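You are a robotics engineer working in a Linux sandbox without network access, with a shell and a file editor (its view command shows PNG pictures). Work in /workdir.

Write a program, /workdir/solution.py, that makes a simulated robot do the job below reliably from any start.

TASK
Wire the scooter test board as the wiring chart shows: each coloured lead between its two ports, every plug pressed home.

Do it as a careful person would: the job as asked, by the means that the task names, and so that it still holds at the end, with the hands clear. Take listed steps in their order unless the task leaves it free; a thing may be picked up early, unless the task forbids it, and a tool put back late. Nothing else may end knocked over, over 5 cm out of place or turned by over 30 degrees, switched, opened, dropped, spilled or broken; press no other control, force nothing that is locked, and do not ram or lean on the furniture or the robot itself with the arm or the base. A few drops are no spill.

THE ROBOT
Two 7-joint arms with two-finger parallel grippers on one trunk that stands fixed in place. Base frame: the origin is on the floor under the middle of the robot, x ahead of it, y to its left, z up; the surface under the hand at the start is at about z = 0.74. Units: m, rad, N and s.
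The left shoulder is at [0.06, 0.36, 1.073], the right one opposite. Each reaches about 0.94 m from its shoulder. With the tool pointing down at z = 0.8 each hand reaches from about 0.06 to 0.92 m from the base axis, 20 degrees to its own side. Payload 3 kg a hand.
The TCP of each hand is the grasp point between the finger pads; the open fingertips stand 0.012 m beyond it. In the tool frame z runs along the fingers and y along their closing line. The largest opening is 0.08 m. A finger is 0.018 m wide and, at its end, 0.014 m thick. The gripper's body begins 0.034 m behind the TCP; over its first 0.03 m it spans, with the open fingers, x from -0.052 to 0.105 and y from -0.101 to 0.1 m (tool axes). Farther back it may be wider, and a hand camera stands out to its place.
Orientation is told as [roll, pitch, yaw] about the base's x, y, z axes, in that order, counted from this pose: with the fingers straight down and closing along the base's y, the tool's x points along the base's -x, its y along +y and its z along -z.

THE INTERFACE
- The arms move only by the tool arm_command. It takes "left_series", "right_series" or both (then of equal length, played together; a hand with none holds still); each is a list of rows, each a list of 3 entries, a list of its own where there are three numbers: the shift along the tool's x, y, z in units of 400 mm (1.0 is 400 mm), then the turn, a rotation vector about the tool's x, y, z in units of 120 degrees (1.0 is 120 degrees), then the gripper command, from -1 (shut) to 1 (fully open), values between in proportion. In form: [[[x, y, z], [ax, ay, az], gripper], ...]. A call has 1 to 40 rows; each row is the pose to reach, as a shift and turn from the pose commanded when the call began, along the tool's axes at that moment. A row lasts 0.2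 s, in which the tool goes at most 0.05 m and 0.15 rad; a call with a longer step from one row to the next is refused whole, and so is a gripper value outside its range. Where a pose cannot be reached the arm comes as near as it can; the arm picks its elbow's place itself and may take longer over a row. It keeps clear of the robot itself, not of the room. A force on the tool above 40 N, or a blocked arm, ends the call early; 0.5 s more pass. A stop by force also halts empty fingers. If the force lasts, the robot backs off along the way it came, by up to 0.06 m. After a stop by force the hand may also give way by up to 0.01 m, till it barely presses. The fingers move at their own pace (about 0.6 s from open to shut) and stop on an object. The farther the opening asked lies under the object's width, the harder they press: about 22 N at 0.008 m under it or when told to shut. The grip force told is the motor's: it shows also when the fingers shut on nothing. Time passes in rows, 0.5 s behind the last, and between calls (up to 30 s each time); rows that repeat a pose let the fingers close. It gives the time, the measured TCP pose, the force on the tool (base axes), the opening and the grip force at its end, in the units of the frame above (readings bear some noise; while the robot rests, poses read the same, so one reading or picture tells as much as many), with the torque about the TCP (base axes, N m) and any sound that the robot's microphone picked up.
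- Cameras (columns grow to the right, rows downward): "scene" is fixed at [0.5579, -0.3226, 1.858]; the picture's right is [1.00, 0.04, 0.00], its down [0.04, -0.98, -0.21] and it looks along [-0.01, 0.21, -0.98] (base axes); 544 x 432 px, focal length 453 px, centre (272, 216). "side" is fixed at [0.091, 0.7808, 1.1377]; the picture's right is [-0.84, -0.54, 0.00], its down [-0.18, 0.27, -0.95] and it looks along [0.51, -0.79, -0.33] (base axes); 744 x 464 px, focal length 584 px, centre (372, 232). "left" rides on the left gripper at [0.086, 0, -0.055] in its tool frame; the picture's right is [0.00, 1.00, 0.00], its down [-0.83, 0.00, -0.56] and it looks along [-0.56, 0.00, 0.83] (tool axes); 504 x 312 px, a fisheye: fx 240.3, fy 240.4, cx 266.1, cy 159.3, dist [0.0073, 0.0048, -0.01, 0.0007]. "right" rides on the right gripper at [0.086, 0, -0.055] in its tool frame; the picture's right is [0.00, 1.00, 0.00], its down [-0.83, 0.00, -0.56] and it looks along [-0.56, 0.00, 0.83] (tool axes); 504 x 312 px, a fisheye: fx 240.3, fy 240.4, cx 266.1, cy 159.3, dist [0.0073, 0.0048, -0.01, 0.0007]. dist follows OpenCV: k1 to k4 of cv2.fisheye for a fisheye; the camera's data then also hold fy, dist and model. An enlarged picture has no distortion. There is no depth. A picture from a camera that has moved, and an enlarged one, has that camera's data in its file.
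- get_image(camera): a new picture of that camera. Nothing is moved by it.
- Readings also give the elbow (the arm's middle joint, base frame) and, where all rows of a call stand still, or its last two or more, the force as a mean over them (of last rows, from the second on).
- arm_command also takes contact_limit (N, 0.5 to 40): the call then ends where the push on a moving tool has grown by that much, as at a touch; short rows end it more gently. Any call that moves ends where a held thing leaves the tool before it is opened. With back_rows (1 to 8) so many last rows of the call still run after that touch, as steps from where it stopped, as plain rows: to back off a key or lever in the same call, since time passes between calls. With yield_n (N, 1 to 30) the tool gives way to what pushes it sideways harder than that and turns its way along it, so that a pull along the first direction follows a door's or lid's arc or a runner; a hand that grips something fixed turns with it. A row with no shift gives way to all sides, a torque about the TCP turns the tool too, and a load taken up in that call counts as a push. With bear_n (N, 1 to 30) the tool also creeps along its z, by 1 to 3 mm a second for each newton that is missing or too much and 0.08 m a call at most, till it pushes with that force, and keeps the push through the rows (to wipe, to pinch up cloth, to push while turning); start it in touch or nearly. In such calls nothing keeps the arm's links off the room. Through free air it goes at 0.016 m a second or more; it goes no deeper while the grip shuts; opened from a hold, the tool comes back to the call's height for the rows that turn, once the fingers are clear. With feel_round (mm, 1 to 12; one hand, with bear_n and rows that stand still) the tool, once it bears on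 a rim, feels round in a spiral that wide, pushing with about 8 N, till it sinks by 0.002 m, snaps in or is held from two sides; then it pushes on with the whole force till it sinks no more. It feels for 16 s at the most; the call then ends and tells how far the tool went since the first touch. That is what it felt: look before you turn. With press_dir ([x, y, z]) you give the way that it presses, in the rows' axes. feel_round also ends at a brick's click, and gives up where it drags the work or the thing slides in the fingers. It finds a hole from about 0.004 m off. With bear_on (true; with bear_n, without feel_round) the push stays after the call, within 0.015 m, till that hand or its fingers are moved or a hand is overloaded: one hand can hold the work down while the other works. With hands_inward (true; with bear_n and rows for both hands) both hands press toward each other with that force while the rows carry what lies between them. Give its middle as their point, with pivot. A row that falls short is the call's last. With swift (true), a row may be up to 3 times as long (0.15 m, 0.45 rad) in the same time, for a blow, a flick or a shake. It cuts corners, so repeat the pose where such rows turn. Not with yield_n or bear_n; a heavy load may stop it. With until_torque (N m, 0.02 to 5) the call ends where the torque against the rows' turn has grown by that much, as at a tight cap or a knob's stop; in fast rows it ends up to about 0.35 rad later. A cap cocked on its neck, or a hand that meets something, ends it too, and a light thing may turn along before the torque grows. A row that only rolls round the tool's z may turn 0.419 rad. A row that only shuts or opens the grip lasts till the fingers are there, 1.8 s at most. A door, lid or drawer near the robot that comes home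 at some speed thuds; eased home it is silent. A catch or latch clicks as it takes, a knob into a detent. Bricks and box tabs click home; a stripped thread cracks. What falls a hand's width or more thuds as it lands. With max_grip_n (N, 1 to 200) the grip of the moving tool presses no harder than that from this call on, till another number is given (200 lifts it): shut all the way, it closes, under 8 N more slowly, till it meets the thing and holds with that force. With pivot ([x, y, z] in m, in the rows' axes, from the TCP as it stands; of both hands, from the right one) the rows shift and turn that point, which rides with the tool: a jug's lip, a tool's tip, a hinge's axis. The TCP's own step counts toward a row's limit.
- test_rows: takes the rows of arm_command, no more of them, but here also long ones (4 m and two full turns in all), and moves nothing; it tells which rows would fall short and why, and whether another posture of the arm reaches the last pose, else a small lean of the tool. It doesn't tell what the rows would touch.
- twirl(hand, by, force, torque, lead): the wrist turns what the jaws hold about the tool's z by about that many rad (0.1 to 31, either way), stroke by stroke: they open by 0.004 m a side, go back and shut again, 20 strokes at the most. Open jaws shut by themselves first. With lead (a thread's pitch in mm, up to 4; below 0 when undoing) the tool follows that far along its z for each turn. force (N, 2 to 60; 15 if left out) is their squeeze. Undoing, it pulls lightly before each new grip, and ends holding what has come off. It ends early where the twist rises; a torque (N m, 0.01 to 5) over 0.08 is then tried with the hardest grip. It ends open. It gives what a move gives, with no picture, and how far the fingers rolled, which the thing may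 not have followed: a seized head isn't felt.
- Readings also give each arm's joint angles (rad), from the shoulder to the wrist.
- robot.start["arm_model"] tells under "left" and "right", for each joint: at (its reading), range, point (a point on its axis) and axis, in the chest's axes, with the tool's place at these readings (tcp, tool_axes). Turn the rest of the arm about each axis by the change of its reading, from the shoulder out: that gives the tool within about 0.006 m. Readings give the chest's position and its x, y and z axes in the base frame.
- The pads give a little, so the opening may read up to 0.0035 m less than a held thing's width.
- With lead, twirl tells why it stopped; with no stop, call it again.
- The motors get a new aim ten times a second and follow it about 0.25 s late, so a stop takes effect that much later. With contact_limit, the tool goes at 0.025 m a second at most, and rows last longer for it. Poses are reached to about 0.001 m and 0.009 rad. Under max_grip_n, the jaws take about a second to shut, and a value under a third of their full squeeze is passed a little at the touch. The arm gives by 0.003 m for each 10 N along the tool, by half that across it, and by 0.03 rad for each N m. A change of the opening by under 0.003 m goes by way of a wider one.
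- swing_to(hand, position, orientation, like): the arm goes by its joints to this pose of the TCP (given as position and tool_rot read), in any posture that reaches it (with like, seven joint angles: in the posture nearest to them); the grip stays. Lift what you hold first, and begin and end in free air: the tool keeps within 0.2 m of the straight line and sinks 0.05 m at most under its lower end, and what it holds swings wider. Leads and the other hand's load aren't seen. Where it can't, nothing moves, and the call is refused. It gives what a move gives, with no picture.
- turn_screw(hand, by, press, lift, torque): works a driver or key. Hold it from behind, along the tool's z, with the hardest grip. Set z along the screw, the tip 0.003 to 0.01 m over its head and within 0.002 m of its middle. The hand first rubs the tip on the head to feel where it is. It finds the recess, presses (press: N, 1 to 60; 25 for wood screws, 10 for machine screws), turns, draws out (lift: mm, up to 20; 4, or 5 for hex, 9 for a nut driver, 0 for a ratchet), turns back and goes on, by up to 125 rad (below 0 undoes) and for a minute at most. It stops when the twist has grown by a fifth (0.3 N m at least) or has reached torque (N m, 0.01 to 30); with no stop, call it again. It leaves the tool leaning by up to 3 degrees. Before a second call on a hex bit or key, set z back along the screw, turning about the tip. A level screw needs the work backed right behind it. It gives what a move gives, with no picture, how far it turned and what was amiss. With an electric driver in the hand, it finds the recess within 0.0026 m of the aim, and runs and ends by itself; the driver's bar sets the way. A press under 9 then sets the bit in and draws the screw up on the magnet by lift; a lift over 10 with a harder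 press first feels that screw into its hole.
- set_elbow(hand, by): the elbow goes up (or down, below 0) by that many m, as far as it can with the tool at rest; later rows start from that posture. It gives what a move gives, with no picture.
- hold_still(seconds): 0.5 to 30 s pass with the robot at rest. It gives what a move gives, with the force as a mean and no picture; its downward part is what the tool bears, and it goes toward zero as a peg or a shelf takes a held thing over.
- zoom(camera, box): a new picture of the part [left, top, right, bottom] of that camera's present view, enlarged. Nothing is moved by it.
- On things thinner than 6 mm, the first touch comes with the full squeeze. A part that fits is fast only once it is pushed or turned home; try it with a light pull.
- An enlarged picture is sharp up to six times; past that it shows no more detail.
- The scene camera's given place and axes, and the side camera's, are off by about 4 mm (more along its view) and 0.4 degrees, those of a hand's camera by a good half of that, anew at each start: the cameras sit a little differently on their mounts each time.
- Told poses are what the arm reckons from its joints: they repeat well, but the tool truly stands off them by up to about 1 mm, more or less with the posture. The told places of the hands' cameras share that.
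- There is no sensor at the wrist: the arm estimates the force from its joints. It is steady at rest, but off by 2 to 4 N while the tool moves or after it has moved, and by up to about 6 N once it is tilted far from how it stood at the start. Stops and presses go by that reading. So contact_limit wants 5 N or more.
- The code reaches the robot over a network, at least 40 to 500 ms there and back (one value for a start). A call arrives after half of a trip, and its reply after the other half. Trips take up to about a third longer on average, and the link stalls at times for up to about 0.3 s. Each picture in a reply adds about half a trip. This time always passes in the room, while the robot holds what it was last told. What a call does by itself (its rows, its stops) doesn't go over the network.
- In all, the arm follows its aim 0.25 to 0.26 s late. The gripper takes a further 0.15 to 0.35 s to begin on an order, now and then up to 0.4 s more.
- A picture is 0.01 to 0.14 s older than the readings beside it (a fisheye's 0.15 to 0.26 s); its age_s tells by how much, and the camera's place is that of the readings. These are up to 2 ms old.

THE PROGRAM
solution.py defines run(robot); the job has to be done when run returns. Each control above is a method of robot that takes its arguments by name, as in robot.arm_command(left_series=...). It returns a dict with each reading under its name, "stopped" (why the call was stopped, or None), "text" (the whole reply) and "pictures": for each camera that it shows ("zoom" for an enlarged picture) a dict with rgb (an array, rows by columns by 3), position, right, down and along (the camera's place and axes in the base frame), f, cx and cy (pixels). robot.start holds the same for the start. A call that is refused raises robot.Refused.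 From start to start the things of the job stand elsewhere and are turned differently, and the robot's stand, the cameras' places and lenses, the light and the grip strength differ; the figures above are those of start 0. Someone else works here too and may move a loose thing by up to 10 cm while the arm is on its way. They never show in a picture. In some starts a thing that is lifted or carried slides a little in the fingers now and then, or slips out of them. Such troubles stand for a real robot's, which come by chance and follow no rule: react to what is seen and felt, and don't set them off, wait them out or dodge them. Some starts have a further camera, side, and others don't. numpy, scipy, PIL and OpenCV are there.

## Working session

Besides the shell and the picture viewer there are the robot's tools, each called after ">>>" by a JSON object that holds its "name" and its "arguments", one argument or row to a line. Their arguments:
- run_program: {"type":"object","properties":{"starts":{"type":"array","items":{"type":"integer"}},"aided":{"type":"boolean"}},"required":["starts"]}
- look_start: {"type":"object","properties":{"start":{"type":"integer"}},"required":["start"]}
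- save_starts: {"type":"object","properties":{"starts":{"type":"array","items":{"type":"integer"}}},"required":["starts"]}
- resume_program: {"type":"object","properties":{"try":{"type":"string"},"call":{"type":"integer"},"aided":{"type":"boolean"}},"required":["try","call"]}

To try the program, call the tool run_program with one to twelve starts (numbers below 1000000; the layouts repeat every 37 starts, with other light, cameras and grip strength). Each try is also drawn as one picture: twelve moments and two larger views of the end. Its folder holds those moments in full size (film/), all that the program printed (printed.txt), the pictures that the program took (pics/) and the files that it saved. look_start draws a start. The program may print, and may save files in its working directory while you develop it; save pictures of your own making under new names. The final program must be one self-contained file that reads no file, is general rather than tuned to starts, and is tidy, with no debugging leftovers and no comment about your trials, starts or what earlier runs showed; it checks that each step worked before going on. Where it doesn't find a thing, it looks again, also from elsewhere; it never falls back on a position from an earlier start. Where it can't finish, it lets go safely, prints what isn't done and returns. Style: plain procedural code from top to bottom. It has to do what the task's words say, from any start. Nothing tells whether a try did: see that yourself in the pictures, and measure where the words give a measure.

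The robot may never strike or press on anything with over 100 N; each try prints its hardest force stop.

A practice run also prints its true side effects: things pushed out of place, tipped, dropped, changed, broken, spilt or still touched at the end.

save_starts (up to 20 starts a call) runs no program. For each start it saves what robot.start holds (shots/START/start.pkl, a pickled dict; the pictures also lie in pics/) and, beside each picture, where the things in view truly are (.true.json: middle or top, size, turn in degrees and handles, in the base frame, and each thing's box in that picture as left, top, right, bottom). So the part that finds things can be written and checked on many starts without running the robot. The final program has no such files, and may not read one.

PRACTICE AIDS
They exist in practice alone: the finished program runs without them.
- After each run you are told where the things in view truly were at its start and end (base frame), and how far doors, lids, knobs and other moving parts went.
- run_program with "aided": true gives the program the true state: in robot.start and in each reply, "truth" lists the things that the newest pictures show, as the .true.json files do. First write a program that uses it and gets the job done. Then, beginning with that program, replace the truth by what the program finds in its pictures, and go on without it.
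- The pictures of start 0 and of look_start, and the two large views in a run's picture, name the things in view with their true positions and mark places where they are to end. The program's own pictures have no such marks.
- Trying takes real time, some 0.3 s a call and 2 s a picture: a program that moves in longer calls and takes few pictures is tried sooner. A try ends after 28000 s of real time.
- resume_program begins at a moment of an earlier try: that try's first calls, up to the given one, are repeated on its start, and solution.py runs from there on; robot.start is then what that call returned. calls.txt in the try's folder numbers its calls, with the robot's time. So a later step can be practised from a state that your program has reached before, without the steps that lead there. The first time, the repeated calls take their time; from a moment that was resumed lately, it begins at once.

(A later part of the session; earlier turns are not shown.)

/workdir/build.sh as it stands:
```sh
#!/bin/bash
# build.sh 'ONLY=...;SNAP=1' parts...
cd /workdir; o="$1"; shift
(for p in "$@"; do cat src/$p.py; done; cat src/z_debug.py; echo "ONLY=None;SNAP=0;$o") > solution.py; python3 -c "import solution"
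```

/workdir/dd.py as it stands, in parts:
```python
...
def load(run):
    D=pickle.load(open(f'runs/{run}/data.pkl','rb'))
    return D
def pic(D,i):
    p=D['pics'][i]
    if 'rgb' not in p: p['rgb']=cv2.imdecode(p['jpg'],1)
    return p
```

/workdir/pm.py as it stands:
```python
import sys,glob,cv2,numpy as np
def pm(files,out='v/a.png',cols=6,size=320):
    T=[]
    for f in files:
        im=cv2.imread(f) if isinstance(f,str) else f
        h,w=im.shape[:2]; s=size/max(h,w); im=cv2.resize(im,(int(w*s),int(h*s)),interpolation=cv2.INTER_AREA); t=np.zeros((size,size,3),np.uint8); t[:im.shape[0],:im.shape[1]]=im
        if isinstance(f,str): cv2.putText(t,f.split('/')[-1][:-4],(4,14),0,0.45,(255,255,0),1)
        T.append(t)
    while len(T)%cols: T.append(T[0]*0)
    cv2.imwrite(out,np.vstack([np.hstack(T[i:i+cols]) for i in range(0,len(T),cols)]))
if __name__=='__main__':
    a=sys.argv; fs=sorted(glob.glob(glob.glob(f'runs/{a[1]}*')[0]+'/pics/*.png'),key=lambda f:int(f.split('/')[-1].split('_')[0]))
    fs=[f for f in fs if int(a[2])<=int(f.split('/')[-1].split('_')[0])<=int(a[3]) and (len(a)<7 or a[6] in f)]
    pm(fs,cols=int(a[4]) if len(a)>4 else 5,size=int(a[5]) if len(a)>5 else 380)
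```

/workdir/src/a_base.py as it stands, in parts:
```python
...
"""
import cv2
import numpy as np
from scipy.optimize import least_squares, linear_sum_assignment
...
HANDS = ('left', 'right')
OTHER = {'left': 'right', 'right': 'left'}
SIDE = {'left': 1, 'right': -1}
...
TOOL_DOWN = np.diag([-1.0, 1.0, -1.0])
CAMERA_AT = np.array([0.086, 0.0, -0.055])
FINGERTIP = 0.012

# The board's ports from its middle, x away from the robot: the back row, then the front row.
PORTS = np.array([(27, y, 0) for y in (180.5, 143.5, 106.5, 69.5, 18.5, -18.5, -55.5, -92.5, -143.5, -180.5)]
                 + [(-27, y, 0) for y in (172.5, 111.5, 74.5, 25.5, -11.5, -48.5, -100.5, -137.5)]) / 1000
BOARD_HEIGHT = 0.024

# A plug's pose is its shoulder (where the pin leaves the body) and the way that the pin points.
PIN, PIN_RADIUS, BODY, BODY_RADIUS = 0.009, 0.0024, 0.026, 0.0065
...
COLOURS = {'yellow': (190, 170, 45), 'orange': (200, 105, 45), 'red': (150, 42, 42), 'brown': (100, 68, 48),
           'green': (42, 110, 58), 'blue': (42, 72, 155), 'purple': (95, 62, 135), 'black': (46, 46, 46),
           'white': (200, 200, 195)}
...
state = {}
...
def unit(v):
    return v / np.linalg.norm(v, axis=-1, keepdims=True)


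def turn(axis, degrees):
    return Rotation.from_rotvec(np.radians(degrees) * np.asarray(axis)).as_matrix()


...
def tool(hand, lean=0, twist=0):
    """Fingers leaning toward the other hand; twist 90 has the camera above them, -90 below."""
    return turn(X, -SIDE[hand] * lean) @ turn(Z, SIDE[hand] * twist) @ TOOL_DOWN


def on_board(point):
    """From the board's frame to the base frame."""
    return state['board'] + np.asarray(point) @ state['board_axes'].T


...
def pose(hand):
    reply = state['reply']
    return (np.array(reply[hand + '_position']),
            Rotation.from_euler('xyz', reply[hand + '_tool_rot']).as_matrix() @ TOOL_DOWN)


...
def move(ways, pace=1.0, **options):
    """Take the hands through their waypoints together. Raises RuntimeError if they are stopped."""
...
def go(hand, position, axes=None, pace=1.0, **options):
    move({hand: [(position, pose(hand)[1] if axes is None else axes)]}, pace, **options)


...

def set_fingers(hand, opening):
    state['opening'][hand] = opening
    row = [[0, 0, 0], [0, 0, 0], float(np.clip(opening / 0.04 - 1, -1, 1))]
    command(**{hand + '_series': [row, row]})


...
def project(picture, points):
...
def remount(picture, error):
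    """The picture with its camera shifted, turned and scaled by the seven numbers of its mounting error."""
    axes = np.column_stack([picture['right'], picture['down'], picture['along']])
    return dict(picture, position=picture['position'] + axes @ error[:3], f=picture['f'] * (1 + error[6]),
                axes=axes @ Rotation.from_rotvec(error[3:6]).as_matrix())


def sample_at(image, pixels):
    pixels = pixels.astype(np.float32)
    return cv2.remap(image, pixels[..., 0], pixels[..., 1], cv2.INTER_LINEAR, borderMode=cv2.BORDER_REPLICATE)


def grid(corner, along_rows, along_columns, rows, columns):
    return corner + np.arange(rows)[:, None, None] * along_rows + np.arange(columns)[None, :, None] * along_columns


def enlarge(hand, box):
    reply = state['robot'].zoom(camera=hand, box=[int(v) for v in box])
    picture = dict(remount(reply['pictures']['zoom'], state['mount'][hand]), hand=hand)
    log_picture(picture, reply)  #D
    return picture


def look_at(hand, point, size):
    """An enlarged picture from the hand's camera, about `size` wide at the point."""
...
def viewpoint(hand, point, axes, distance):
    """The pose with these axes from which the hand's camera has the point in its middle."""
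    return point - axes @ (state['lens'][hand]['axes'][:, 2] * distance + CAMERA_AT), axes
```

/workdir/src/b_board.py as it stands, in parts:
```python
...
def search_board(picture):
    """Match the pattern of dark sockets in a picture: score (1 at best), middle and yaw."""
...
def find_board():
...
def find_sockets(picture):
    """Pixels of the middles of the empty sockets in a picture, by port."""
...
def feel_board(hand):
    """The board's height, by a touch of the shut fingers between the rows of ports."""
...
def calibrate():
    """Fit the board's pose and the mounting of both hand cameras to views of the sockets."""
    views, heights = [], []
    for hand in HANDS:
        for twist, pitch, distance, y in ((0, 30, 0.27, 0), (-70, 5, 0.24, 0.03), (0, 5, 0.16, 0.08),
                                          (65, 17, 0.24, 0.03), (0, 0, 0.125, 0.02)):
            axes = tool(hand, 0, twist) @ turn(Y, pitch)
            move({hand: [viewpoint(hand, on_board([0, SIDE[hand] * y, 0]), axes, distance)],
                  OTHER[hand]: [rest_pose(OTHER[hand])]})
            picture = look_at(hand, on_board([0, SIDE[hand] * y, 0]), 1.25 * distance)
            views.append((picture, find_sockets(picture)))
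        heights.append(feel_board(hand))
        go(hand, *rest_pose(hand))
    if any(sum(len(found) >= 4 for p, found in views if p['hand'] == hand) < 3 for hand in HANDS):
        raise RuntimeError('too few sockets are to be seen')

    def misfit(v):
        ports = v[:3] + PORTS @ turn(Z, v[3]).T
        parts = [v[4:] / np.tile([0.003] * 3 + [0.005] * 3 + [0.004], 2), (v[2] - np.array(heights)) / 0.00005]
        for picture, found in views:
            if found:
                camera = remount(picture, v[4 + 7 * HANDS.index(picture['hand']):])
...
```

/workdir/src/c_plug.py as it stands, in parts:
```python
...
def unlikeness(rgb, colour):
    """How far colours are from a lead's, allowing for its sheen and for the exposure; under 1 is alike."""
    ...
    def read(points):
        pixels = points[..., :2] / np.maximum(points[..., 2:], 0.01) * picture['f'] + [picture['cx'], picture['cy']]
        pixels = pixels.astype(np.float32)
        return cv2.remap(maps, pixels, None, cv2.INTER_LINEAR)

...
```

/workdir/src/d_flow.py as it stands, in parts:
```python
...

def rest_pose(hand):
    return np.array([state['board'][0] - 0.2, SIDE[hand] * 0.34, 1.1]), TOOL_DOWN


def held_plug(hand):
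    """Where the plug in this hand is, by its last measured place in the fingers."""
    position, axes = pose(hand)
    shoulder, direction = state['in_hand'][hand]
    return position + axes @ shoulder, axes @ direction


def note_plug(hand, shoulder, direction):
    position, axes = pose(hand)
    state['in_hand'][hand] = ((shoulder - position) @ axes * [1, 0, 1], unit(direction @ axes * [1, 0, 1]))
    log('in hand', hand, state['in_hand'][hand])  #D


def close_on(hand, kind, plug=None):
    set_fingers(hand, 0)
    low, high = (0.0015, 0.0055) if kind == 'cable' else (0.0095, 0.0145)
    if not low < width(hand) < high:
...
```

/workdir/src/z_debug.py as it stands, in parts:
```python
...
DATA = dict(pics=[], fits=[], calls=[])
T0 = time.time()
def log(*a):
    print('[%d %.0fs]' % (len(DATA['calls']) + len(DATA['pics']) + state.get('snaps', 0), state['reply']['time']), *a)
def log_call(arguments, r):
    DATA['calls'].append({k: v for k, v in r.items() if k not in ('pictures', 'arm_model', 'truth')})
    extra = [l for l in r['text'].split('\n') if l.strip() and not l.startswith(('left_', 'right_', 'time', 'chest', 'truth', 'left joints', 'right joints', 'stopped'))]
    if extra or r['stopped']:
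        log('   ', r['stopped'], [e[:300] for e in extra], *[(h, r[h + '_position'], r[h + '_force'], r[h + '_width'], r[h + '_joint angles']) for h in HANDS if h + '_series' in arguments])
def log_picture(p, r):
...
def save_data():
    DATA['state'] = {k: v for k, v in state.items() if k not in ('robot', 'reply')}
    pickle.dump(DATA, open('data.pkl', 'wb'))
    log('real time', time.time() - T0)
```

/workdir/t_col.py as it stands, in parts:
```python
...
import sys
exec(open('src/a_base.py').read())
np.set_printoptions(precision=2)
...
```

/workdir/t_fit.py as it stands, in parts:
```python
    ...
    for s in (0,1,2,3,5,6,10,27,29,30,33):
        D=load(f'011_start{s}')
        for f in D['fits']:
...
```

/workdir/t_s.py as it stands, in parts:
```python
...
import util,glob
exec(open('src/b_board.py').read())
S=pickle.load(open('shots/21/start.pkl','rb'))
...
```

View /workdir/v/a.png

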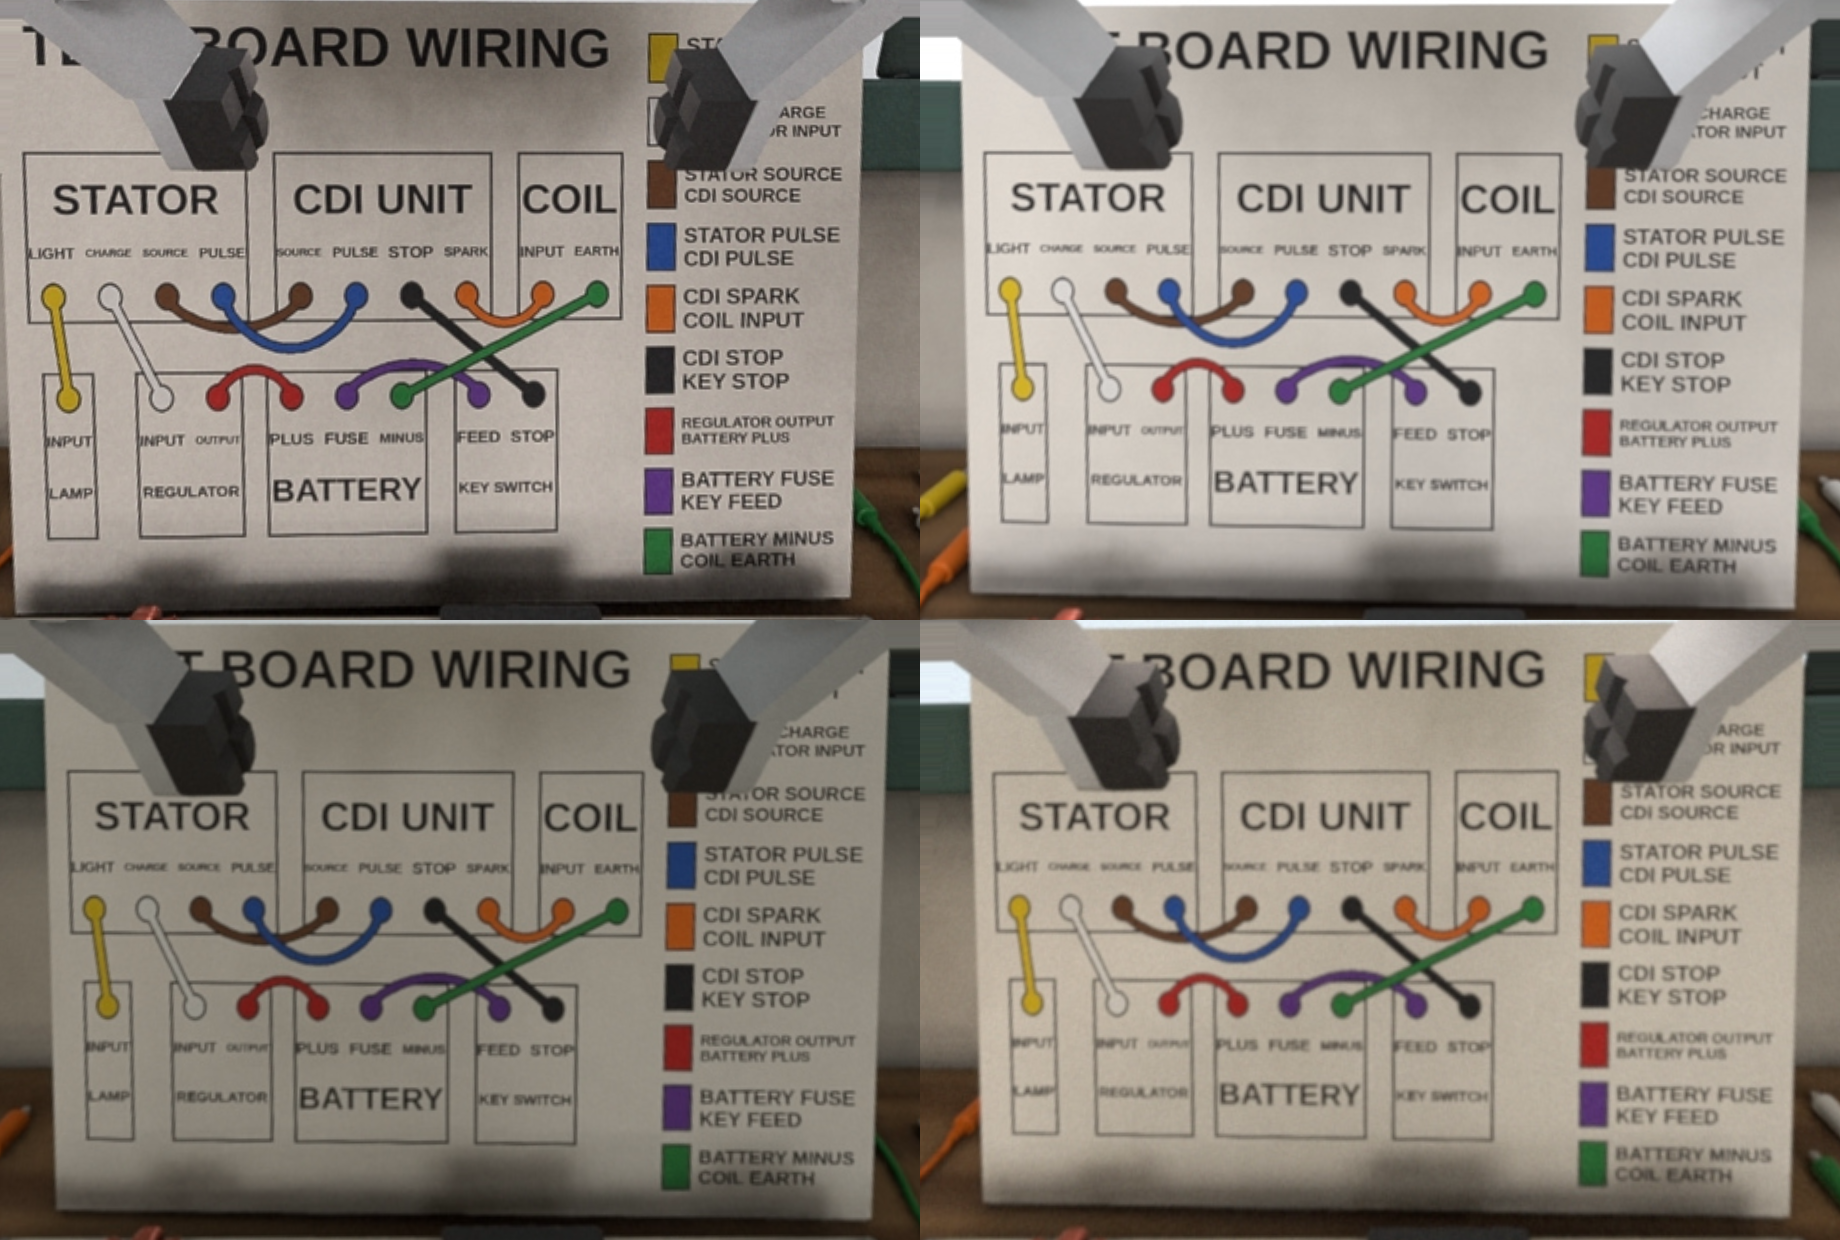

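```bash
cd /workdir && python3 - <<'E'
s=open('src/a_base.py').read()
s=s.replace('''def set_fingers(hand, opening):''','''def rest_pose(hand):
    return on_board([-0.14, SIDE[hand] * 0.33, 0.32]), TOOL_DOWN


def rest(*hands):
    """Take empty hands out of the way, and bring an elbow that has wandered back up."""
    move({hand: [rest_pose(hand)] for hand in hands})
    for hand in hands:
        if max(abs(state['reply'][hand + '_joint angles'][joint]) for joint in (2, 4)) > 0.25:
            try:
                state['reply'] = state['robot'].swing_to(hand=hand, position=rest_pose(hand)[0].tolist(),
                                                         orientation=[0, 0, 0], like=EASY_POSTURE)
                log_call({hand + '_series': 0}, state['reply'])  #D
            except state['robot'].Refused as error:  #D
                log('swing refused', error)  #D
            except state['robot'].Refused:
                pass


def set_fingers(hand, opening):''')
s=s.replace("FINGERTIP = 0.012\n","FINGERTIP = 0.012\nEASY_POSTURE = [0, -0.4, 0, 2.4, 0, 1.1, 0]\n")
s=s.replace('''    picture = dict(remount(reply['pictures']['zoom'], state['mount'][hand]), hand=hand)
''','''    picture = dict(remount(reply['pictures']['zoom'], state['mount'][hand]), hand=hand)
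    picture['rgb'] = np.clip(picture['rgb'] * state['balance'][hand], 0, 255).astype(np.uint8)
''')
s=s.replace("BOARD_HEIGHT = 0.024\n","BOARD_HEIGHT = 0.024\nBOARD_TINT = np.array([1.04, 1.0, 0.91])\n")
open('src/a_base.py','w').write(s)

s=open('src/b_board.py').read()
s=s.replace('''        for twist, pitch, distance, y in ((0, 30, 0.27, 0), (-70, 5, 0.24, 0.03), (0, 5, 0.16, 0.08),
                                          (65, 17, 0.24, 0.03), (0, 0, 0.125, 0.02)):
            axes = tool(hand, 0, twist) @ turn(Y, pitch)
            move({hand: [viewpoint(hand, on_board([0, SIDE[hand] * y, 0]), axes, distance)],
                  OTHER[hand]: [rest_pose(OTHER[hand])]})
            picture = look_at(hand, on_board([0, SIDE[hand] * y, 0]), 1.25 * distance)
            views.append((picture, find_sockets(picture)))
        heights.append(feel_board(hand))
        go(hand, *rest_pose(hand))
''','''        for twist, pitch, distance, y in ((0, 22, 0.28, 0.03), (-70, 5, 0.24, 0.03), (0, 5, 0.16, 0.08),
                                          (65, 17, 0.24, 0.03), (0, 0, 0.125, 0.02)):
            aim = on_board([0, SIDE[hand] * y, 0])
            go(hand, *viewpoint(hand, aim, tool(hand, 0, twist) @ turn(Y, pitch), distance))
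            picture = look_at(hand, aim, 1.25 * distance)
            if not views:
                score, middle, yaw = search_board(picture)
                if score > 0.7:
                    state['board'], state['board_axes'] = middle, turn(Z, yaw)
            views.append((picture, find_sockets(picture)))
        bare = sample_at(picture['rgb'], project(picture, on_board(grid(np.array([-0.01, -0.05, 0]), X / 500, Y / 500, 10, 50))))
        gains = BOARD_TINT / np.median(bare, (0, 1))
        state['balance'][hand] = gains / gains[1]
        heights.append(feel_board(hand))
        rest(hand)
''')
s=s.replace("    views, heights = [], []\n","    views, heights = [], []\n    rest(*HANDS)\n")
s+='''

def chart_colours(picture):
    """The colours of the dots on the chart, which are laid out like the ports, and how well that pattern fits."""
    step, slope = 0.001, state['board_axes'] @ unit(np.array([0.084, 0, 0.295]))
    corner = on_board([0.138, 0.26, -BOARD_HEIGHT]) + slope * 0.24
    view = sample_at(picture['rgb'], project(picture, grid(corner, -slope * step, -state['board_axes'][:, 1] * step, 210, 440)))
    view = view.astype(np.float32) / cv2.medianBlur(cv2.dilate(view, np.ones((9, 9))), 51).clip(1)
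    ink = np.minimum(cv2.distanceTransform((view.min(2) < 0.6).astype(np.uint8), cv2.DIST_L2, 5), 6) / 6
    best = (0, None)
    for scale, angle in itertools.product(np.arange(0.9, 1.11, 0.015), np.arange(-3, 3.1, 0.75)):
        dots = np.round((PORTS * [-0.93, -0.74, 0] * scale / step) @ turn(Z, angle).T)[:, :2].astype(int)
        dots -= dots.min(0)
        rows, columns = ink.shape - dots.max(0)
        score = sum(ink[r:r + rows, c:c + columns] for r, c in dots) / len(dots)
        if score.max() > best[0]:
            best = (score.max(), dots + np.unravel_index(score.argmax(), score.shape))
    return cv2.blur(view, (5, 5))[tuple(best[1].T)] * 200, best[0]


def read_chart():
    """The two ports of each colour."""
    names = np.repeat(list(COLOURS), 2)
    for hand, x, y in (('right', 0.03, 0), ('left', 0.02, 0.03), ('right', 0, -0.03), ('left', -0.02, 0.05)):
        go(hand, on_board([x, y, 0.235]), state['board_axes'] @ turn(Y, -31) @ TOOL_DOWN)
        state['tag'] = 'chart'  #D
        dots, score = chart_colours(look_at(hand, on_board([0.18, 0.03, 0.1]), 0.45))
        rest(hand)
        misfit = np.column_stack([unlikeness(dots, name) for name in names])
        ports, picks = linear_sum_assignment(misfit)
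        log('chart', score, misfit[ports, picks].max(), (names[misfit.argmin(1)] == names[picks]).sum())  #D
        if score > 0.6 and (names[misfit.argmin(1)] == names[picks]).sum() >= len(PORTS) - 2:
            return {colour: ports[names[picks] == colour].tolist() for colour in COLOURS}
    raise RuntimeError('the chart cannot be read')
'''
open('src/b_board.py','w').write(s)
s=open('src/a_base.py').read().replace("import cv2\n","import itertools\n\nimport cv2\n"); open('src/a_base.py','w').write(s)

s=open('src/z_debug.py').read()
s=s.replace("""state['reply']['time']), *a)""","""state['reply']['time']), *a, file=LOG, flush=True)""").replace("T0 = time.time()","T0 = time.time()\nclass _L:\n    def write(s, t): open('log.txt', 'a').write(t)\n    def flush(s): pass\nLOG = _L()")
s=s.replace("""'right joints', 'stopped'))]""","""'right joints', 'stopped', 'heard: snap')) and 'stops so far' not in l]""").replace("log('   ', r['stopped'],","log('   ', str(r['stopped'])[:110],")
open('src/z_debug.py','w').write(s)
E
cat > src/x_survey.py <<'E'

def run(robot):
    start = robot.start
    state.update(robot=robot, reply=start, seated={}, in_hand={}, lens={}, popped=False, balance={h: np.ones(3) for h in HANDS},
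                 hold={h: None for h in HANDS}, opening={h: 0.08 for h in HANDS}, mount={h: np.zeros(7) for h in HANDS})
    for hand in HANDS:
        lens = remount(start['pictures'][hand], np.zeros(7))
        state['lens'][hand] = dict(lens, axes=pose(hand)[1].T @ lens['axes'])
    try:
        find_board()
        calibrate()
        log(read_chart())
        for hand in HANDS:
            for x, d in ((0.02, 0.33), (0.1, 0.3)):
                area = on_board([x, SIDE[hand] * 0.35, -0.02])
                go(hand, *viewpoint(hand, area, turn(Y, 15 if x < 0.05 else 5) @ TOOL_DOWN, d))
                state['tag'] = 'survey'
                look_at(hand, area, 0.42)
            rest(hand)
    finally:
        save_data()
E
cat > t_c.py <<'E'
from t_fit import *
exec(open('src/b_board.py').read())
names=np.repeat(list(COLOURS),2)
for s in (0,1,2,3,5,6,10,27,29,30,33):
    D=load(f'011_start{s}'); state.update(D['state']); t=time.time(); dots,score=chart_colours(pic(D,10))
    misfit = np.column_stack([unlikeness(dots, name) for name in names]); ports,picks=linear_sum_assignment(misfit); m=np.sort(misfit[:,::2],1)
    print(s,round(score,2),''.join(n[:2]+' ' for n in names[picks]),m[:,0].max().round(2),(m[:,1]-m[:,0]).min().round(2),round(time.time()-t,2))
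E
python3 t_c.py; ./build.sh "" a_base b_board c_plug x_survey
```

```text
0 0.83 ye wh br bl br bl bl or or gr ye wh re re pu gr pu bl  0.83 1.28 0.05
1 0.76 ye wh br bl br bl bl or or gr ye wh re re pu gr pu bl  0.92 1.26 0.04
2 0.83 ye wh br bl br bl bl or or gr ye wh re re pu gr pu bl  1.18 1.25 0.04
3 0.79 ye wh br bl br bl bl or or gr ye wh re re pu gr pu bl  0.96 1.28 0.04
5 0.8 ye wh br bl br bl bl or or gr ye wh re re pu gr pu bl  1.02 1.34 0.04
6 0.79 ye wh br bl br bl bl or or gr ye wh re re pu gr pu bl  0.98 1.09 0.04
10 0.87 ye wh br bl br bl bl or or gr ye wh re re pu gr pu bl  1.35 1.32 0.04
27 0.83 ye wh br bl br bl bl or or gr ye wh re re pu gr pu bl  1.24 1.38 0.04
29 0.81 ye wh br bl br bl bl or or gr ye wh re re pu gr pu bl  0.76 1.28 0.04
30 0.8 ye wh br bl br bl bl or or gr ye wh re re pu gr pu bl  1.18 1.26 0.08
33 0.76 ye wh br bl br bl bl or or gr ye wh re re pu gr pu bl  0.66 1.36 0.04
```

>>> {"name": "run_program", "arguments": {
  "starts": [7,9,11,13,14,15,17,19,20,21,23,24]
}}

```text
start 7: the program ran to its end; ended at 63 s after 42 calls; force stops 0; side effects: none; picture: runs/012_start7/film.png
truly, at the start (base frame, m): orange patch lead middle [0.608, 0.224, 0.743]; orange plug middle [0.46, 0.217, 0.746], turned -87.0 degrees; orange plug middle [0.755, 0.231, 0.746], turned -87.0 degrees; yellow patch lead middle [0.576, 0.266, 0.743]; yellow plug middle [0.429, 0.262, 0.746], turned -88.0 degrees; yellow plug middle [0.723, 0.271, 0.746], turned -88.0 degrees; purple patch lead middle [0.552, 0.319, 0.743]; purple plug middle [0.405, 0.322, 0.746], turned -91.0 degrees; purple plug middle [0.699, 0.315, 0.746], turned -91.0 degrees; brown patch lead middle [0.606, 0.372, 0.743]; brown plug middle [0.458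, 0.369, 0.746], turned -89.0 degrees; brown plug middle [0.753, 0.375, 0.746], turned -89.0 degrees; black patch lead middle [0.589, 0.446, 0.743]; black plug middle [0.445, 0.473, 0.746], turned -101.0 degrees; black plug middle [0.734, 0.418, 0.746], turned -101.0 degrees; green patch lead middle [0.602, -0.257, 0.743]
truly, at the end (base frame, m): orange patch lead middle [0.608, 0.224, 0.743]; orange plug middle [0.46, 0.217, 0.746], turned -87.0 degrees; orange plug middle [0.755, 0.231, 0.746], turned -87.0 degrees; yellow patch lead middle [0.576, 0.266, 0.743]; yellow plug middle [0.429, 0.262, 0.746], turned -88.0 degrees; yellow plug middle [0.723, 0.271, 0.746], turned -88.0 degrees; purple patch lead middle [0.552, 0.319, 0.743]; purple plug middle [0.405, 0.322, 0.746], turned -91.0 degrees; purple plug middle [0.699, 0.315, 0.746], turned -91.0 degrees; brown patch lead middle [0.606, 0.372, 0.743]; brown plug middle [0.458, 0.369, 0.746], turned -89.0 degrees; brown plug middle [0.753, 0.375, 0.746], turned -89.0 degrees; black patch lead middle [0.589, 0.446, 0.743]; black plug middle [0.445, 0.473, 0.746], turned -101.0 degrees; black plug middle [0.734, 0.418, 0.746], turned -101.0 degrees; green patch lead middle [0.602, -0.257, 0.743]

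start 9: the program ran to its end; ended at 78 s after 43 calls; force stops 0; side effects: none; picture: runs/012_start9/film.png
truly, at the start (base frame, m): orange patch lead middle [0.742, 0.127, 0.743]; orange plug middle [0.594, 0.122, 0.746], turned -88.0 degrees; orange plug middle [0.889, 0.132, 0.746], turned -88.0 degrees; yellow patch lead middle [0.737, 0.176, 0.743]; yellow plug middle [0.59, 0.178, 0.746], turned -91.0 degrees; yellow plug middle [0.884, 0.174, 0.746], turned -91.0 degrees; purple patch lead middle [0.699, 0.207, 0.743]; purple plug middle [0.551, 0.209, 0.746], turned -91.0 degrees; purple plug middle [0.846, 0.205, 0.746], turned -91.0 degrees; brown patch lead middle [0.717, 0.242, 0.743]; brown plug middle [0.57, 0.247, 0.746], turned -92.0 degrees; brown plug middle [0.865, 0.238, 0.746], turned -92.0 degrees; black patch lead middle [0.687, 0.285, 0.743]; black plug middle [0.539, 0.286, 0.746], turned -90.0 degrees; black plug middle [0.834, 0.284, 0.746], turned -90.0 degrees; green patch lead middle [0.722, -0.359, 0.743]
truly, at the end (base frame, m): orange patch lead middle [0.742, 0.127, 0.743]; orange plug middle [0.594, 0.122, 0.746], turned -88.0 degrees; orange plug middle [0.889, 0.132, 0.746], turned -88.0 degrees; yellow patch lead middle [0.737, 0.176, 0.743]; yellow plug middle [0.59, 0.178, 0.746], turned -91.0 degrees; yellow plug middle [0.884, 0.174, 0.746], turned -91.0 degrees; purple patch lead middle [0.699, 0.207, 0.743]; purple plug middle [0.551, 0.209, 0.746], turned -91.0 degrees; purple plug middle [0.846, 0.205, 0.746], turned -91.0 degrees; brown patch lead middle [0.717, 0.242, 0.743]; brown plug middle [0.57, 0.247, 0.746], turned -92.0 degrees; brown plug middle [0.865, 0.238, 0.746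], turned -92.0 degrees; black patch lead middle [0.687, 0.285, 0.743]; black plug middle [0.539, 0.286, 0.746], turned -90.0 degrees; black plug middle [0.834, 0.284, 0.746], turned -90.0 degrees; green patch lead middle [0.722, -0.359, 0.743]

start 11: the program ran to its end; ended at 80 s after 42 calls; force stops 1, the hardest at 40 N; side effects: none; picture: runs/012_start11/film.png
truly, at the start (base frame, m): orange patch lead middle [0.543, 0.234, 0.743]; orange plug middle [0.396, 0.228, 0.746], turned -88.0 degrees; orange plug middle [0.69, 0.241, 0.746], turned -88.0 degrees; yellow patch lead middle [0.546, 0.284, 0.743]; yellow plug middle [0.398, 0.282, 0.746], turned -89.0 degrees; yellow plug middle [0.693, 0.286, 0.746], turned -89.0 degrees; purple patch lead middle [0.567, 0.318, 0.743]; purple plug middle [0.42, 0.316, 0.746], turned -89.0 degrees; purple plug middle [0.714, 0.321, 0.746], turned -89.0 degrees; brown patch lead middle [0.563, 0.412, 0.744]; brown plug middle [0.429, 0.473, 0.746], turned -116.0 degrees; brown plug middle [0.7, 0.357, 0.746], turned -109.0 degrees; black patch lead middle [0.586, 0.432, 0.743]; black plug middle [0.447, 0.383, 0.746], turned -68.0 degrees; black plug middle [0.729, 0.466, 0.746], turned -80.0 degrees; green patch lead middle [0.611, -0.249, 0.744]
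truly, at the end (base frame, m): orange patch lead middle [0.543, 0.234, 0.743]; orange plug middle [0.396, 0.228, 0.746], turned -88.0 degrees; orange plug middle [0.69, 0.241, 0.746], turned -88.0 degrees; yellow patch lead middle [0.546, 0.284, 0.743]; yellow plug middle [0.398, 0.282, 0.746], turned -89.0 degrees; yellow plug middle [0.693, 0.286, 0.746], turned -89.0 degrees; purple patch lead middle [0.567, 0.318, 0.743]; purple plug middle [0.42, 0.316, 0.746], turned -89.0 degrees; purple plug middle [0.714, 0.321, 0.746], turned -89.0 degrees; brown patch lead middle [0.563, 0.412, 0.744]; brown plug middle [0.429, 0.473, 0.746], turned -116.0 degrees; brown plug middle [0.7, 0.357, 0.746], turned -109.0 degrees; black patch lead middle [0.586, 0.432, 0.743]; black plug middle [0.447, 0.383, 0.746], turned -68.0 degrees; black plug middle [0.729, 0.466, 0.746], turned -80.0 degrees; green patch lead middle [0.611, -0.249, 0.744]

start 13: the program ran to its end; ended at 75 s after 43 calls; force stops 0; side effects: none; picture: runs/012_start13/film.png
truly, at the start (base frame, m): orange patch lead middle [0.682, 0.136, 0.744]; orange plug middle [0.535, 0.155, 0.746], turned -99.0 degrees; orange plug middle [0.83, 0.136, 0.746], turned -84.0 degrees; yellow patch lead middle [0.667, 0.145, 0.743]; yellow plug middle [0.525, 0.109, 0.746], turned -78.0 degrees; yellow plug middle [0.808, 0.181, 0.746], turned -77.0 degrees; purple patch lead middle [0.673, 0.217, 0.743]; purple plug middle [0.525, 0.215, 0.746], turned -89.0 degrees; purple plug middle [0.82, 0.22, 0.746], turned -89.0 degrees; brown patch lead middle [0.657, 0.253, 0.743]; brown plug middle [0.51, 0.25, 0.746], turned -89.0 degrees; brown plug middle [0.804, 0.255, 0.746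], turned -89.0 degrees; black patch lead middle [0.699, 0.335, 0.743]; black plug middle [0.555, 0.306, 0.746], turned -78.0 degrees; black plug middle [0.843, 0.365, 0.746], turned -78.0 degrees; green patch lead middle [0.675, -0.371, 0.743]
truly, at the end (base frame, m): orange patch lead middle [0.682, 0.136, 0.744]; orange plug middle [0.535, 0.155, 0.746], turned -99.0 degrees; orange plug middle [0.83, 0.136, 0.746], turned -84.0 degrees; yellow patch lead middle [0.667, 0.145, 0.743]; yellow plug middle [0.525, 0.109, 0.746], turned -78.0 degrees; yellow plug middle [0.808, 0.181, 0.746], turned -77.0 degrees; purple patch lead middle [0.673, 0.217, 0.743]; purple plug middle [0.525, 0.215, 0.746], turned -89.0 degrees; purple plug middle [0.82, 0.22, 0.746], turned -89.0 degrees; brown patch lead middle [0.657, 0.253, 0.743]; brown plug middle [0.51, 0.25, 0.746], turned -89.0 degrees; brown plug middle [0.804, 0.255, 0.746], turned -89.0 degrees; black patch lead middle [0.699, 0.335, 0.743]; black plug middle [0.555, 0.306, 0.746], turned -78.0 degrees; black plug middle [0.843, 0.365, 0.746], turned -78.0 degrees; green patch lead middle [0.675, -0.371, 0.743]

start 14: the program ran to its end; ended at 70 s after 42 calls; force stops 0; side effects: none; picture: runs/012_start14/film.png
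truly, at the start (base frame, m): orange patch lead middle [0.706, 0.225, 0.743]; orange plug middle [0.56, 0.213, 0.746], turned -85.0 degrees; orange plug middle [0.853, 0.237, 0.746], turned -85.0 degrees; yellow patch lead middle [0.686, 0.265, 0.743]; yellow plug middle [0.539, 0.256, 0.746], turned -86.0 degrees; yellow plug middle [0.833, 0.276, 0.746], turned -84.0 degrees; purple patch lead middle [0.754, 0.292, 0.743]; purple plug middle [0.607, 0.304, 0.746], turned -94.0 degrees; purple plug middle [0.901, 0.279, 0.746], turned -95.0 degrees; brown patch lead middle [0.739, 0.416, 0.743]; brown plug middle [0.598, 0.377, 0.746], turned -78.0 degrees; brown plug middle [0.879, 0.463, 0.746], turned -72.0 degrees; black patch lead middle [0.737, 0.428, 0.744]; black plug middle [0.591, 0.447, 0.746], turned -97.0 degrees; black plug middle [0.881, 0.402, 0.746], turned -103.0 degrees; green patch lead middle [0.734, -0.279, 0.743]
truly, at the end (base frame, m): orange patch lead middle [0.706, 0.225, 0.743]; orange plug middle [0.56, 0.213, 0.746], turned -85.0 degrees; orange plug middle [0.853, 0.237, 0.746], turned -85.0 degrees; yellow patch lead middle [0.686, 0.265, 0.743]; yellow plug middle [0.539, 0.256, 0.746], turned -86.0 degrees; yellow plug middle [0.833, 0.276, 0.746], turned -84.0 degrees; purple patch lead middle [0.754, 0.292, 0.743]; purple plug middle [0.607, 0.304, 0.746], turned -94.0 degrees; purple plug middle [0.901, 0.279, 0.746], turned -95.0 degrees; brown patch lead middle [0.739, 0.416, 0.743]; brown plug middle [0.598, 0.377, 0.746], turned -78.0 degrees; brown plug middle [0.879, 0.463, 0.746], turned -72.0 degrees; black patch lead middle [0.737, 0.428, 0.744]; black plug middle [0.591, 0.447, 0.746], turned -97.0 degrees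; black plug middle [0.881, 0.402, 0.746], turned -103.0 degrees; green patch lead middle [0.734, -0.279, 0.743]

start 15: the program ran to its end; ended at 65 s after 42 calls; force stops 0; side effects: none; picture: runs/012_start15/film.png
truly, at the start (base frame, m): orange patch lead middle [0.592, 0.241, 0.743]; orange plug middle [0.445, 0.24, 0.746], turned -90.0 degrees; orange plug middle [0.739, 0.241, 0.746], turned -90.0 degrees; yellow patch lead middle [0.565, 0.276, 0.743]; yellow plug middle [0.418, 0.276, 0.746], turned -90.0 degrees; yellow plug middle [0.712, 0.276, 0.746], turned -90.0 degrees; purple patch lead middle [0.552, 0.323, 0.743]; purple plug middle [0.405, 0.313, 0.746], turned -86.0 degrees; purple plug middle [0.699, 0.332, 0.746], turned -86.0 degrees; brown patch lead middle [0.537, 0.413, 0.743]; brown plug middle [0.395, 0.453, 0.746], turned -105.0 degrees; brown plug middle [0.678, 0.373, 0.746], turned -106.0 degrees; black patch lead middle [0.612, 0.434, 0.744]; black plug middle [0.469, 0.397, 0.747], turned -70.0 degrees; black plug middle [0.758, 0.456, 0.746], turned -84.0 degrees; green patch lead middle [0.581, -0.267, 0.743]
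truly, at the end (base frame, m): orange patch lead middle [0.592, 0.241, 0.743]; orange plug middle [0.445, 0.24, 0.746], turned -90.0 degrees; orange plug middle [0.739, 0.241, 0.746], turned -90.0 degrees; yellow patch lead middle [0.565, 0.276, 0.743]; yellow plug middle [0.418, 0.276, 0.746], turned -90.0 degrees; yellow plug middle [0.712, 0.276, 0.746], turned -90.0 degrees; purple patch lead middle [0.552, 0.323, 0.743]; purple plug middle [0.405, 0.313, 0.746], turned -86.0 degrees; purple plug middle [0.699, 0.332, 0.746], turned -86.0 degrees; brown patch lead middle [0.537, 0.413, 0.743]; brown plug middle [0.395, 0.453, 0.746], turned -105.0 degrees; brown plug middle [0.678, 0.373, 0.746], turned -106.0 degrees; black patch lead middle [0.612, 0.434, 0.744]; black plug middle [0.469, 0.397, 0.747], turned -70.0 degrees; black plug middle [0.758, 0.456, 0.746], turned -84.0 degrees; green patch lead middle [0.581, -0.267, 0.743]

start 17: the program ran to its end; ended at 78 s after 42 calls; force stops 0; side effects: none; picture: runs/012_start17/film.png
truly, at the start (base frame, m): orange patch lead middle [0.727, 0.23, 0.743]; orange plug middle [0.58, 0.23, 0.746], turned -90.0 degrees; orange plug middle [0.874, 0.231, 0.746], turned -90.0 degrees; yellow patch lead middle [0.736, 0.274, 0.743]; yellow plug middle [0.588, 0.272, 0.746], turned -89.0 degrees; yellow plug middle [0.883, 0.276, 0.746], turned -89.0 degrees; purple patch lead middle [0.743, 0.324, 0.743]; purple plug middle [0.596, 0.313, 0.746], turned -86.0 degrees; purple plug middle [0.889, 0.335, 0.746], turned -86.0 degrees; brown patch lead middle [0.69, 0.366, 0.743]; brown plug middle [0.542, 0.362, 0.746], turned -88.0 degrees; brown plug middle [0.837, 0.371, 0.746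], turned -88.0 degrees; black patch lead middle [0.689, 0.421, 0.743]; black plug middle [0.543, 0.408, 0.746], turned -85.0 degrees; black plug middle [0.836, 0.434, 0.746], turned -85.0 degrees; green patch lead middle [0.732, -0.28, 0.743]
truly, at the end (base frame, m): orange patch lead middle [0.727, 0.23, 0.743]; orange plug middle [0.58, 0.23, 0.746], turned -90.0 degrees; orange plug middle [0.874, 0.231, 0.746], turned -90.0 degrees; yellow patch lead middle [0.736, 0.274, 0.743]; yellow plug middle [0.588, 0.272, 0.746], turned -89.0 degrees; yellow plug middle [0.883, 0.276, 0.746], turned -89.0 degrees; purple patch lead middle [0.743, 0.324, 0.743]; purple plug middle [0.596, 0.313, 0.746], turned -86.0 degrees; purple plug middle [0.889, 0.335, 0.746], turned -86.0 degrees; brown patch lead middle [0.69, 0.366, 0.743]; brown plug middle [0.542, 0.362, 0.746], turned -88.0 degrees; brown plug middle [0.837, 0.371, 0.746], turned -88.0 degrees; black patch lead middle [0.689, 0.421, 0.743]; black plug middle [0.543, 0.408, 0.746], turned -85.0 degrees; black plug middle [0.836, 0.434, 0.746], turned -85.0 degrees; green patch lead middle [0.732, -0.28, 0.743]

start 19: the program ran to its end; ended at 64 s after 42 calls; force stops 0; side effects: none; picture: runs/012_start19/film.png
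truly, at the start (base frame, m): orange patch lead middle [0.692, 0.237, 0.743]; orange plug middle [0.545, 0.238, 0.746], turned -90.0 degrees; orange plug middle [0.839, 0.236, 0.746], turned -91.0 degrees; yellow patch lead middle [0.762, 0.259, 0.743]; yellow plug middle [0.615, 0.276, 0.746], turned -98.0 degrees; yellow plug middle [0.908, 0.243, 0.746], turned -97.0 degrees; purple patch lead middle [0.697, 0.306, 0.744]; purple plug middle [0.552, 0.29, 0.746], turned -90.0 degrees; purple plug middle [0.836, 0.352, 0.747], turned -64.0 degrees; brown patch lead middle [0.761, 0.323, 0.744]; brown plug middle [0.617, 0.345, 0.746], turned -101.0 degrees; brown plug middle [0.908, 0.31, 0.746], turned -96.0 degrees; black patch lead middle [0.725, 0.461, 0.743]; black plug middle [0.579, 0.479, 0.746], turned -97.0 degrees; black plug middle [0.871, 0.442, 0.746], turned -97.0 degrees; green patch lead middle [0.707, -0.262, 0.743]
truly, at the end (base frame, m): orange patch lead middle [0.692, 0.237, 0.743]; orange plug middle [0.545, 0.238, 0.746], turned -90.0 degrees; orange plug middle [0.839, 0.236, 0.746], turned -91.0 degrees; yellow patch lead middle [0.762, 0.259, 0.743]; yellow plug middle [0.615, 0.276, 0.746], turned -98.0 degrees; yellow plug middle [0.908, 0.243, 0.746], turned -97.0 degrees; purple patch lead middle [0.697, 0.306, 0.744]; purple plug middle [0.552, 0.29, 0.746], turned -90.0 degrees; purple plug middle [0.836, 0.352, 0.747], turned -64.0 degrees; brown patch lead middle [0.761, 0.323, 0.744]; brown plug middle [0.617, 0.345, 0.746], turned -101.0 degrees; brown plug middle [0.908, 0.31, 0.746], turned -96.0 degrees; black patch lead middle [0.725, 0.461, 0.743]; black plug middle [0.579, 0.479, 0.746], turned -97.0 degrees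; black plug middle [0.871, 0.442, 0.746], turned -97.0 degrees; green patch lead middle [0.707, -0.262, 0.743]

start 20: the program ran to its end; ended at 65 s after 42 calls; force stops 1, the hardest at 40 N; side effects: none; picture: runs/012_start20/film.png
truly, at the start (base frame, m): orange patch lead middle [0.59, 0.173, 0.743]; orange plug middle [0.443, 0.165, 0.746], turned -87.0 degrees; orange plug middle [0.737, 0.181, 0.746], turned -87.0 degrees; yellow patch lead middle [0.627, 0.222, 0.743]; yellow plug middle [0.479, 0.225, 0.746], turned -91.0 degrees; yellow plug middle [0.774, 0.218, 0.746], turned -91.0 degrees; purple patch lead middle [0.653, 0.275, 0.743]; purple plug middle [0.506, 0.276, 0.746], turned -90.0 degrees; purple plug middle [0.8, 0.273, 0.746], turned -90.0 degrees; brown patch lead middle [0.64, 0.366, 0.743]; brown plug middle [0.499, 0.407, 0.746], turned -102.0 degrees; brown plug middle [0.782, 0.326, 0.746], turned -103.0 degrees; black patch lead middle [0.6, 0.386, 0.744]; black plug middle [0.461, 0.341, 0.746], turned -76.0 degrees; black plug middle [0.738, 0.43, 0.746], turned -78.0 degrees; green patch lead middle [0.596, -0.327, 0.743]
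truly, at the end (base frame, m): orange patch lead middle [0.59, 0.173, 0.743]; orange plug middle [0.443, 0.165, 0.746], turned -87.0 degrees; orange plug middle [0.737, 0.181, 0.746], turned -87.0 degrees; yellow patch lead middle [0.627, 0.222, 0.743]; yellow plug middle [0.479, 0.225, 0.746], turned -91.0 degrees; yellow plug middle [0.774, 0.218, 0.746], turned -91.0 degrees; purple patch lead middle [0.653, 0.275, 0.743]; purple plug middle [0.506, 0.276, 0.746], turned -90.0 degrees; purple plug middle [0.8, 0.273, 0.746], turned -90.0 degrees; brown patch lead middle [0.64, 0.366, 0.743]; brown plug middle [0.499, 0.407, 0.746], turned -102.0 degrees; brown plug middle [0.782, 0.326, 0.746], turned -103.0 degrees; black patch lead middle [0.6, 0.386, 0.744]; black plug middle [0.461, 0.341, 0.746], turned -76.0 degrees; black plug middle [0.738, 0.43, 0.746], turned -78.0 degrees; green patch lead middle [0.596, -0.327, 0.743]

start 21: the program ran to its end; ended at 69 s after 42 calls; force stops 0; side effects: none; picture: runs/012_start21/film.png
truly, at the start (base frame, m): orange patch lead middle [0.648, 0.335, 0.743]; orange plug middle [0.501, 0.343, 0.746], turned -93.0 degrees; orange plug middle [0.795, 0.328, 0.746], turned -93.0 degrees; yellow patch lead middle [0.69, 0.378, 0.743]; yellow plug middle [0.543, 0.373, 0.746], turned -88.0 degrees; yellow plug middle [0.837, 0.382, 0.746], turned -88.0 degrees; purple patch lead middle [0.652, 0.42, 0.743]; purple plug middle [0.505, 0.425, 0.746], turned -92.0 degrees; purple plug middle [0.799, 0.416, 0.746], turned -92.0 degrees; brown patch lead middle [0.7, 0.47, 0.743]; brown plug middle [0.553, 0.482, 0.746], turned -95.0 degrees; brown plug middle [0.847, 0.458, 0.746],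 turned -95.0 degrees; black patch lead middle [0.638, 0.526, 0.743]; black plug middle [0.492, 0.506, 0.746], turned -82.0 degrees; black plug middle [0.784, 0.546, 0.746], turned -82.0 degrees; green patch lead middle [0.658, -0.182, 0.743]
truly, at the end (base frame, m): orange patch lead middle [0.648, 0.335, 0.743]; orange plug middle [0.501, 0.343, 0.746], turned -93.0 degrees; orange plug middle [0.795, 0.328, 0.746], turned -93.0 degrees; yellow patch lead middle [0.69, 0.378, 0.743]; yellow plug middle [0.543, 0.373, 0.746], turned -88.0 degrees; yellow plug middle [0.837, 0.382, 0.746], turned -88.0 degrees; purple patch lead middle [0.652, 0.42, 0.743]; purple plug middle [0.505, 0.425, 0.746], turned -92.0 degrees; purple plug middle [0.799, 0.416, 0.746], turned -92.0 degrees; brown patch lead middle [0.7, 0.47, 0.743]; brown plug middle [0.553, 0.482, 0.746], turned -95.0 degrees; brown plug middle [0.847, 0.458, 0.746], turned -95.0 degrees; black patch lead middle [0.638, 0.526, 0.743]; black plug middle [0.492, 0.506, 0.746], turned -82.0 degrees; black plug middle [0.784, 0.546, 0.746], turned -82.0 degrees; green patch lead middle [0.658, -0.182, 0.743]

start 23: the program ran to its end; ended at 63 s after 42 calls; force stops 0; side effects: none; picture: runs/012_start23/film.png
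truly, at the start (base frame, m): orange patch lead middle [0.573, 0.332, 0.743]; orange plug middle [0.426, 0.321, 0.746], turned -86.0 degrees; orange plug middle [0.72, 0.343, 0.746], turned -86.0 degrees; yellow patch lead middle [0.558, 0.389, 0.743]; yellow plug middle [0.411, 0.393, 0.746], turned -92.0 degrees; yellow plug middle [0.705, 0.385, 0.746], turned -92.0 degrees; purple patch lead middle [0.608, 0.436, 0.743]; purple plug middle [0.461, 0.439, 0.746], turned -91.0 degrees; purple plug middle [0.755, 0.433, 0.746], turned -91.0 degrees; brown patch lead middle [0.565, 0.478, 0.743]; brown plug middle [0.417, 0.478, 0.746], turned -90.0 degrees; brown plug middle [0.712, 0.478, 0.746], turned -90.0 degrees; black patch lead middle [0.548, 0.517, 0.743]; black plug middle [0.401, 0.51, 0.746], turned -87.0 degrees; black plug middle [0.695, 0.523, 0.746], turned -87.0 degrees; green patch lead middle [0.584, -0.17, 0.743]
truly, at the end (base frame, m): orange patch lead middle [0.573, 0.332, 0.743]; orange plug middle [0.426, 0.321, 0.746], turned -86.0 degrees; orange plug middle [0.72, 0.343, 0.746], turned -86.0 degrees; yellow patch lead middle [0.558, 0.389, 0.743]; yellow plug middle [0.411, 0.393, 0.746], turned -92.0 degrees; yellow plug middle [0.705, 0.385, 0.746], turned -92.0 degrees; purple patch lead middle [0.608, 0.436, 0.743]; purple plug middle [0.461, 0.439, 0.746], turned -91.0 degrees; purple plug middle [0.755, 0.433, 0.746], turned -91.0 degrees; brown patch lead middle [0.565, 0.478, 0.743]; brown plug middle [0.417, 0.478, 0.746], turned -90.0 degrees; brown plug middle [0.712, 0.478, 0.746], turned -90.0 degrees; black patch lead middle [0.548, 0.517, 0.743]; black plug middle [0.401, 0.51, 0.746], turned -87.0 degrees; black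 plug middle [0.695, 0.523, 0.746], turned -87.0 degrees; green patch lead middle [0.584, -0.17, 0.743]

start 24: the program ran to its end; ended at 65 s after 42 calls; force stops 0; side effects: none; picture: runs/012_start24/film.png
truly, at the start (base frame, m): orange patch lead middle [0.634, 0.212, 0.743]; orange plug middle [0.487, 0.21, 0.746], turned -90.0 degrees; orange plug middle [0.781, 0.213, 0.746], turned -90.0 degrees; yellow patch lead middle [0.616, 0.29, 0.743]; yellow plug middle [0.469, 0.292, 0.746], turned -91.0 degrees; yellow plug middle [0.763, 0.288, 0.746], turned -91.0 degrees; purple patch lead middle [0.594, 0.334, 0.743]; purple plug middle [0.447, 0.335, 0.746], turned -90.0 degrees; purple plug middle [0.741, 0.334, 0.746], turned -90.0 degrees; brown patch lead middle [0.606, 0.424, 0.743]; brown plug middle [0.468, 0.375, 0.746], turned -72.0 degrees; brown plug middle [0.746, 0.462, 0.746], turned -82.0 degrees; black patch lead middle [0.575, 0.415, 0.748]; black plug middle [0.434, 0.461, 0.746], turned 68.0 degrees; black plug middle [0.719, 0.381, 0.746], turned 82.0 degrees; green patch lead middle [0.619, -0.261, 0.743]
truly, at the end (base frame, m): orange patch lead middle [0.634, 0.212, 0.743]; orange plug middle [0.487, 0.21, 0.746], turned -90.0 degrees; orange plug middle [0.781, 0.213, 0.746], turned -90.0 degrees; yellow patch lead middle [0.616, 0.29, 0.743]; yellow plug middle [0.469, 0.292, 0.746], turned -91.0 degrees; yellow plug middle [0.763, 0.288, 0.746], turned -91.0 degrees; purple patch lead middle [0.594, 0.334, 0.743]; purple plug middle [0.447, 0.335, 0.746], turned -90.0 degrees; purple plug middle [0.741, 0.334, 0.746], turned -90.0 degrees; brown patch lead middle [0.606, 0.424, 0.743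]; brown plug middle [0.468, 0.375, 0.746], turned -72.0 degrees; brown plug middle [0.746, 0.462, 0.746], turned -82.0 degrees; black patch lead middle [0.575, 0.415, 0.748]; black plug middle [0.434, 0.461, 0.746], turned 68.0 degrees; black plug middle [0.719, 0.381, 0.746], turned 82.0 degrees; green patch lead middle [0.619, -0.261, 0.743]
```

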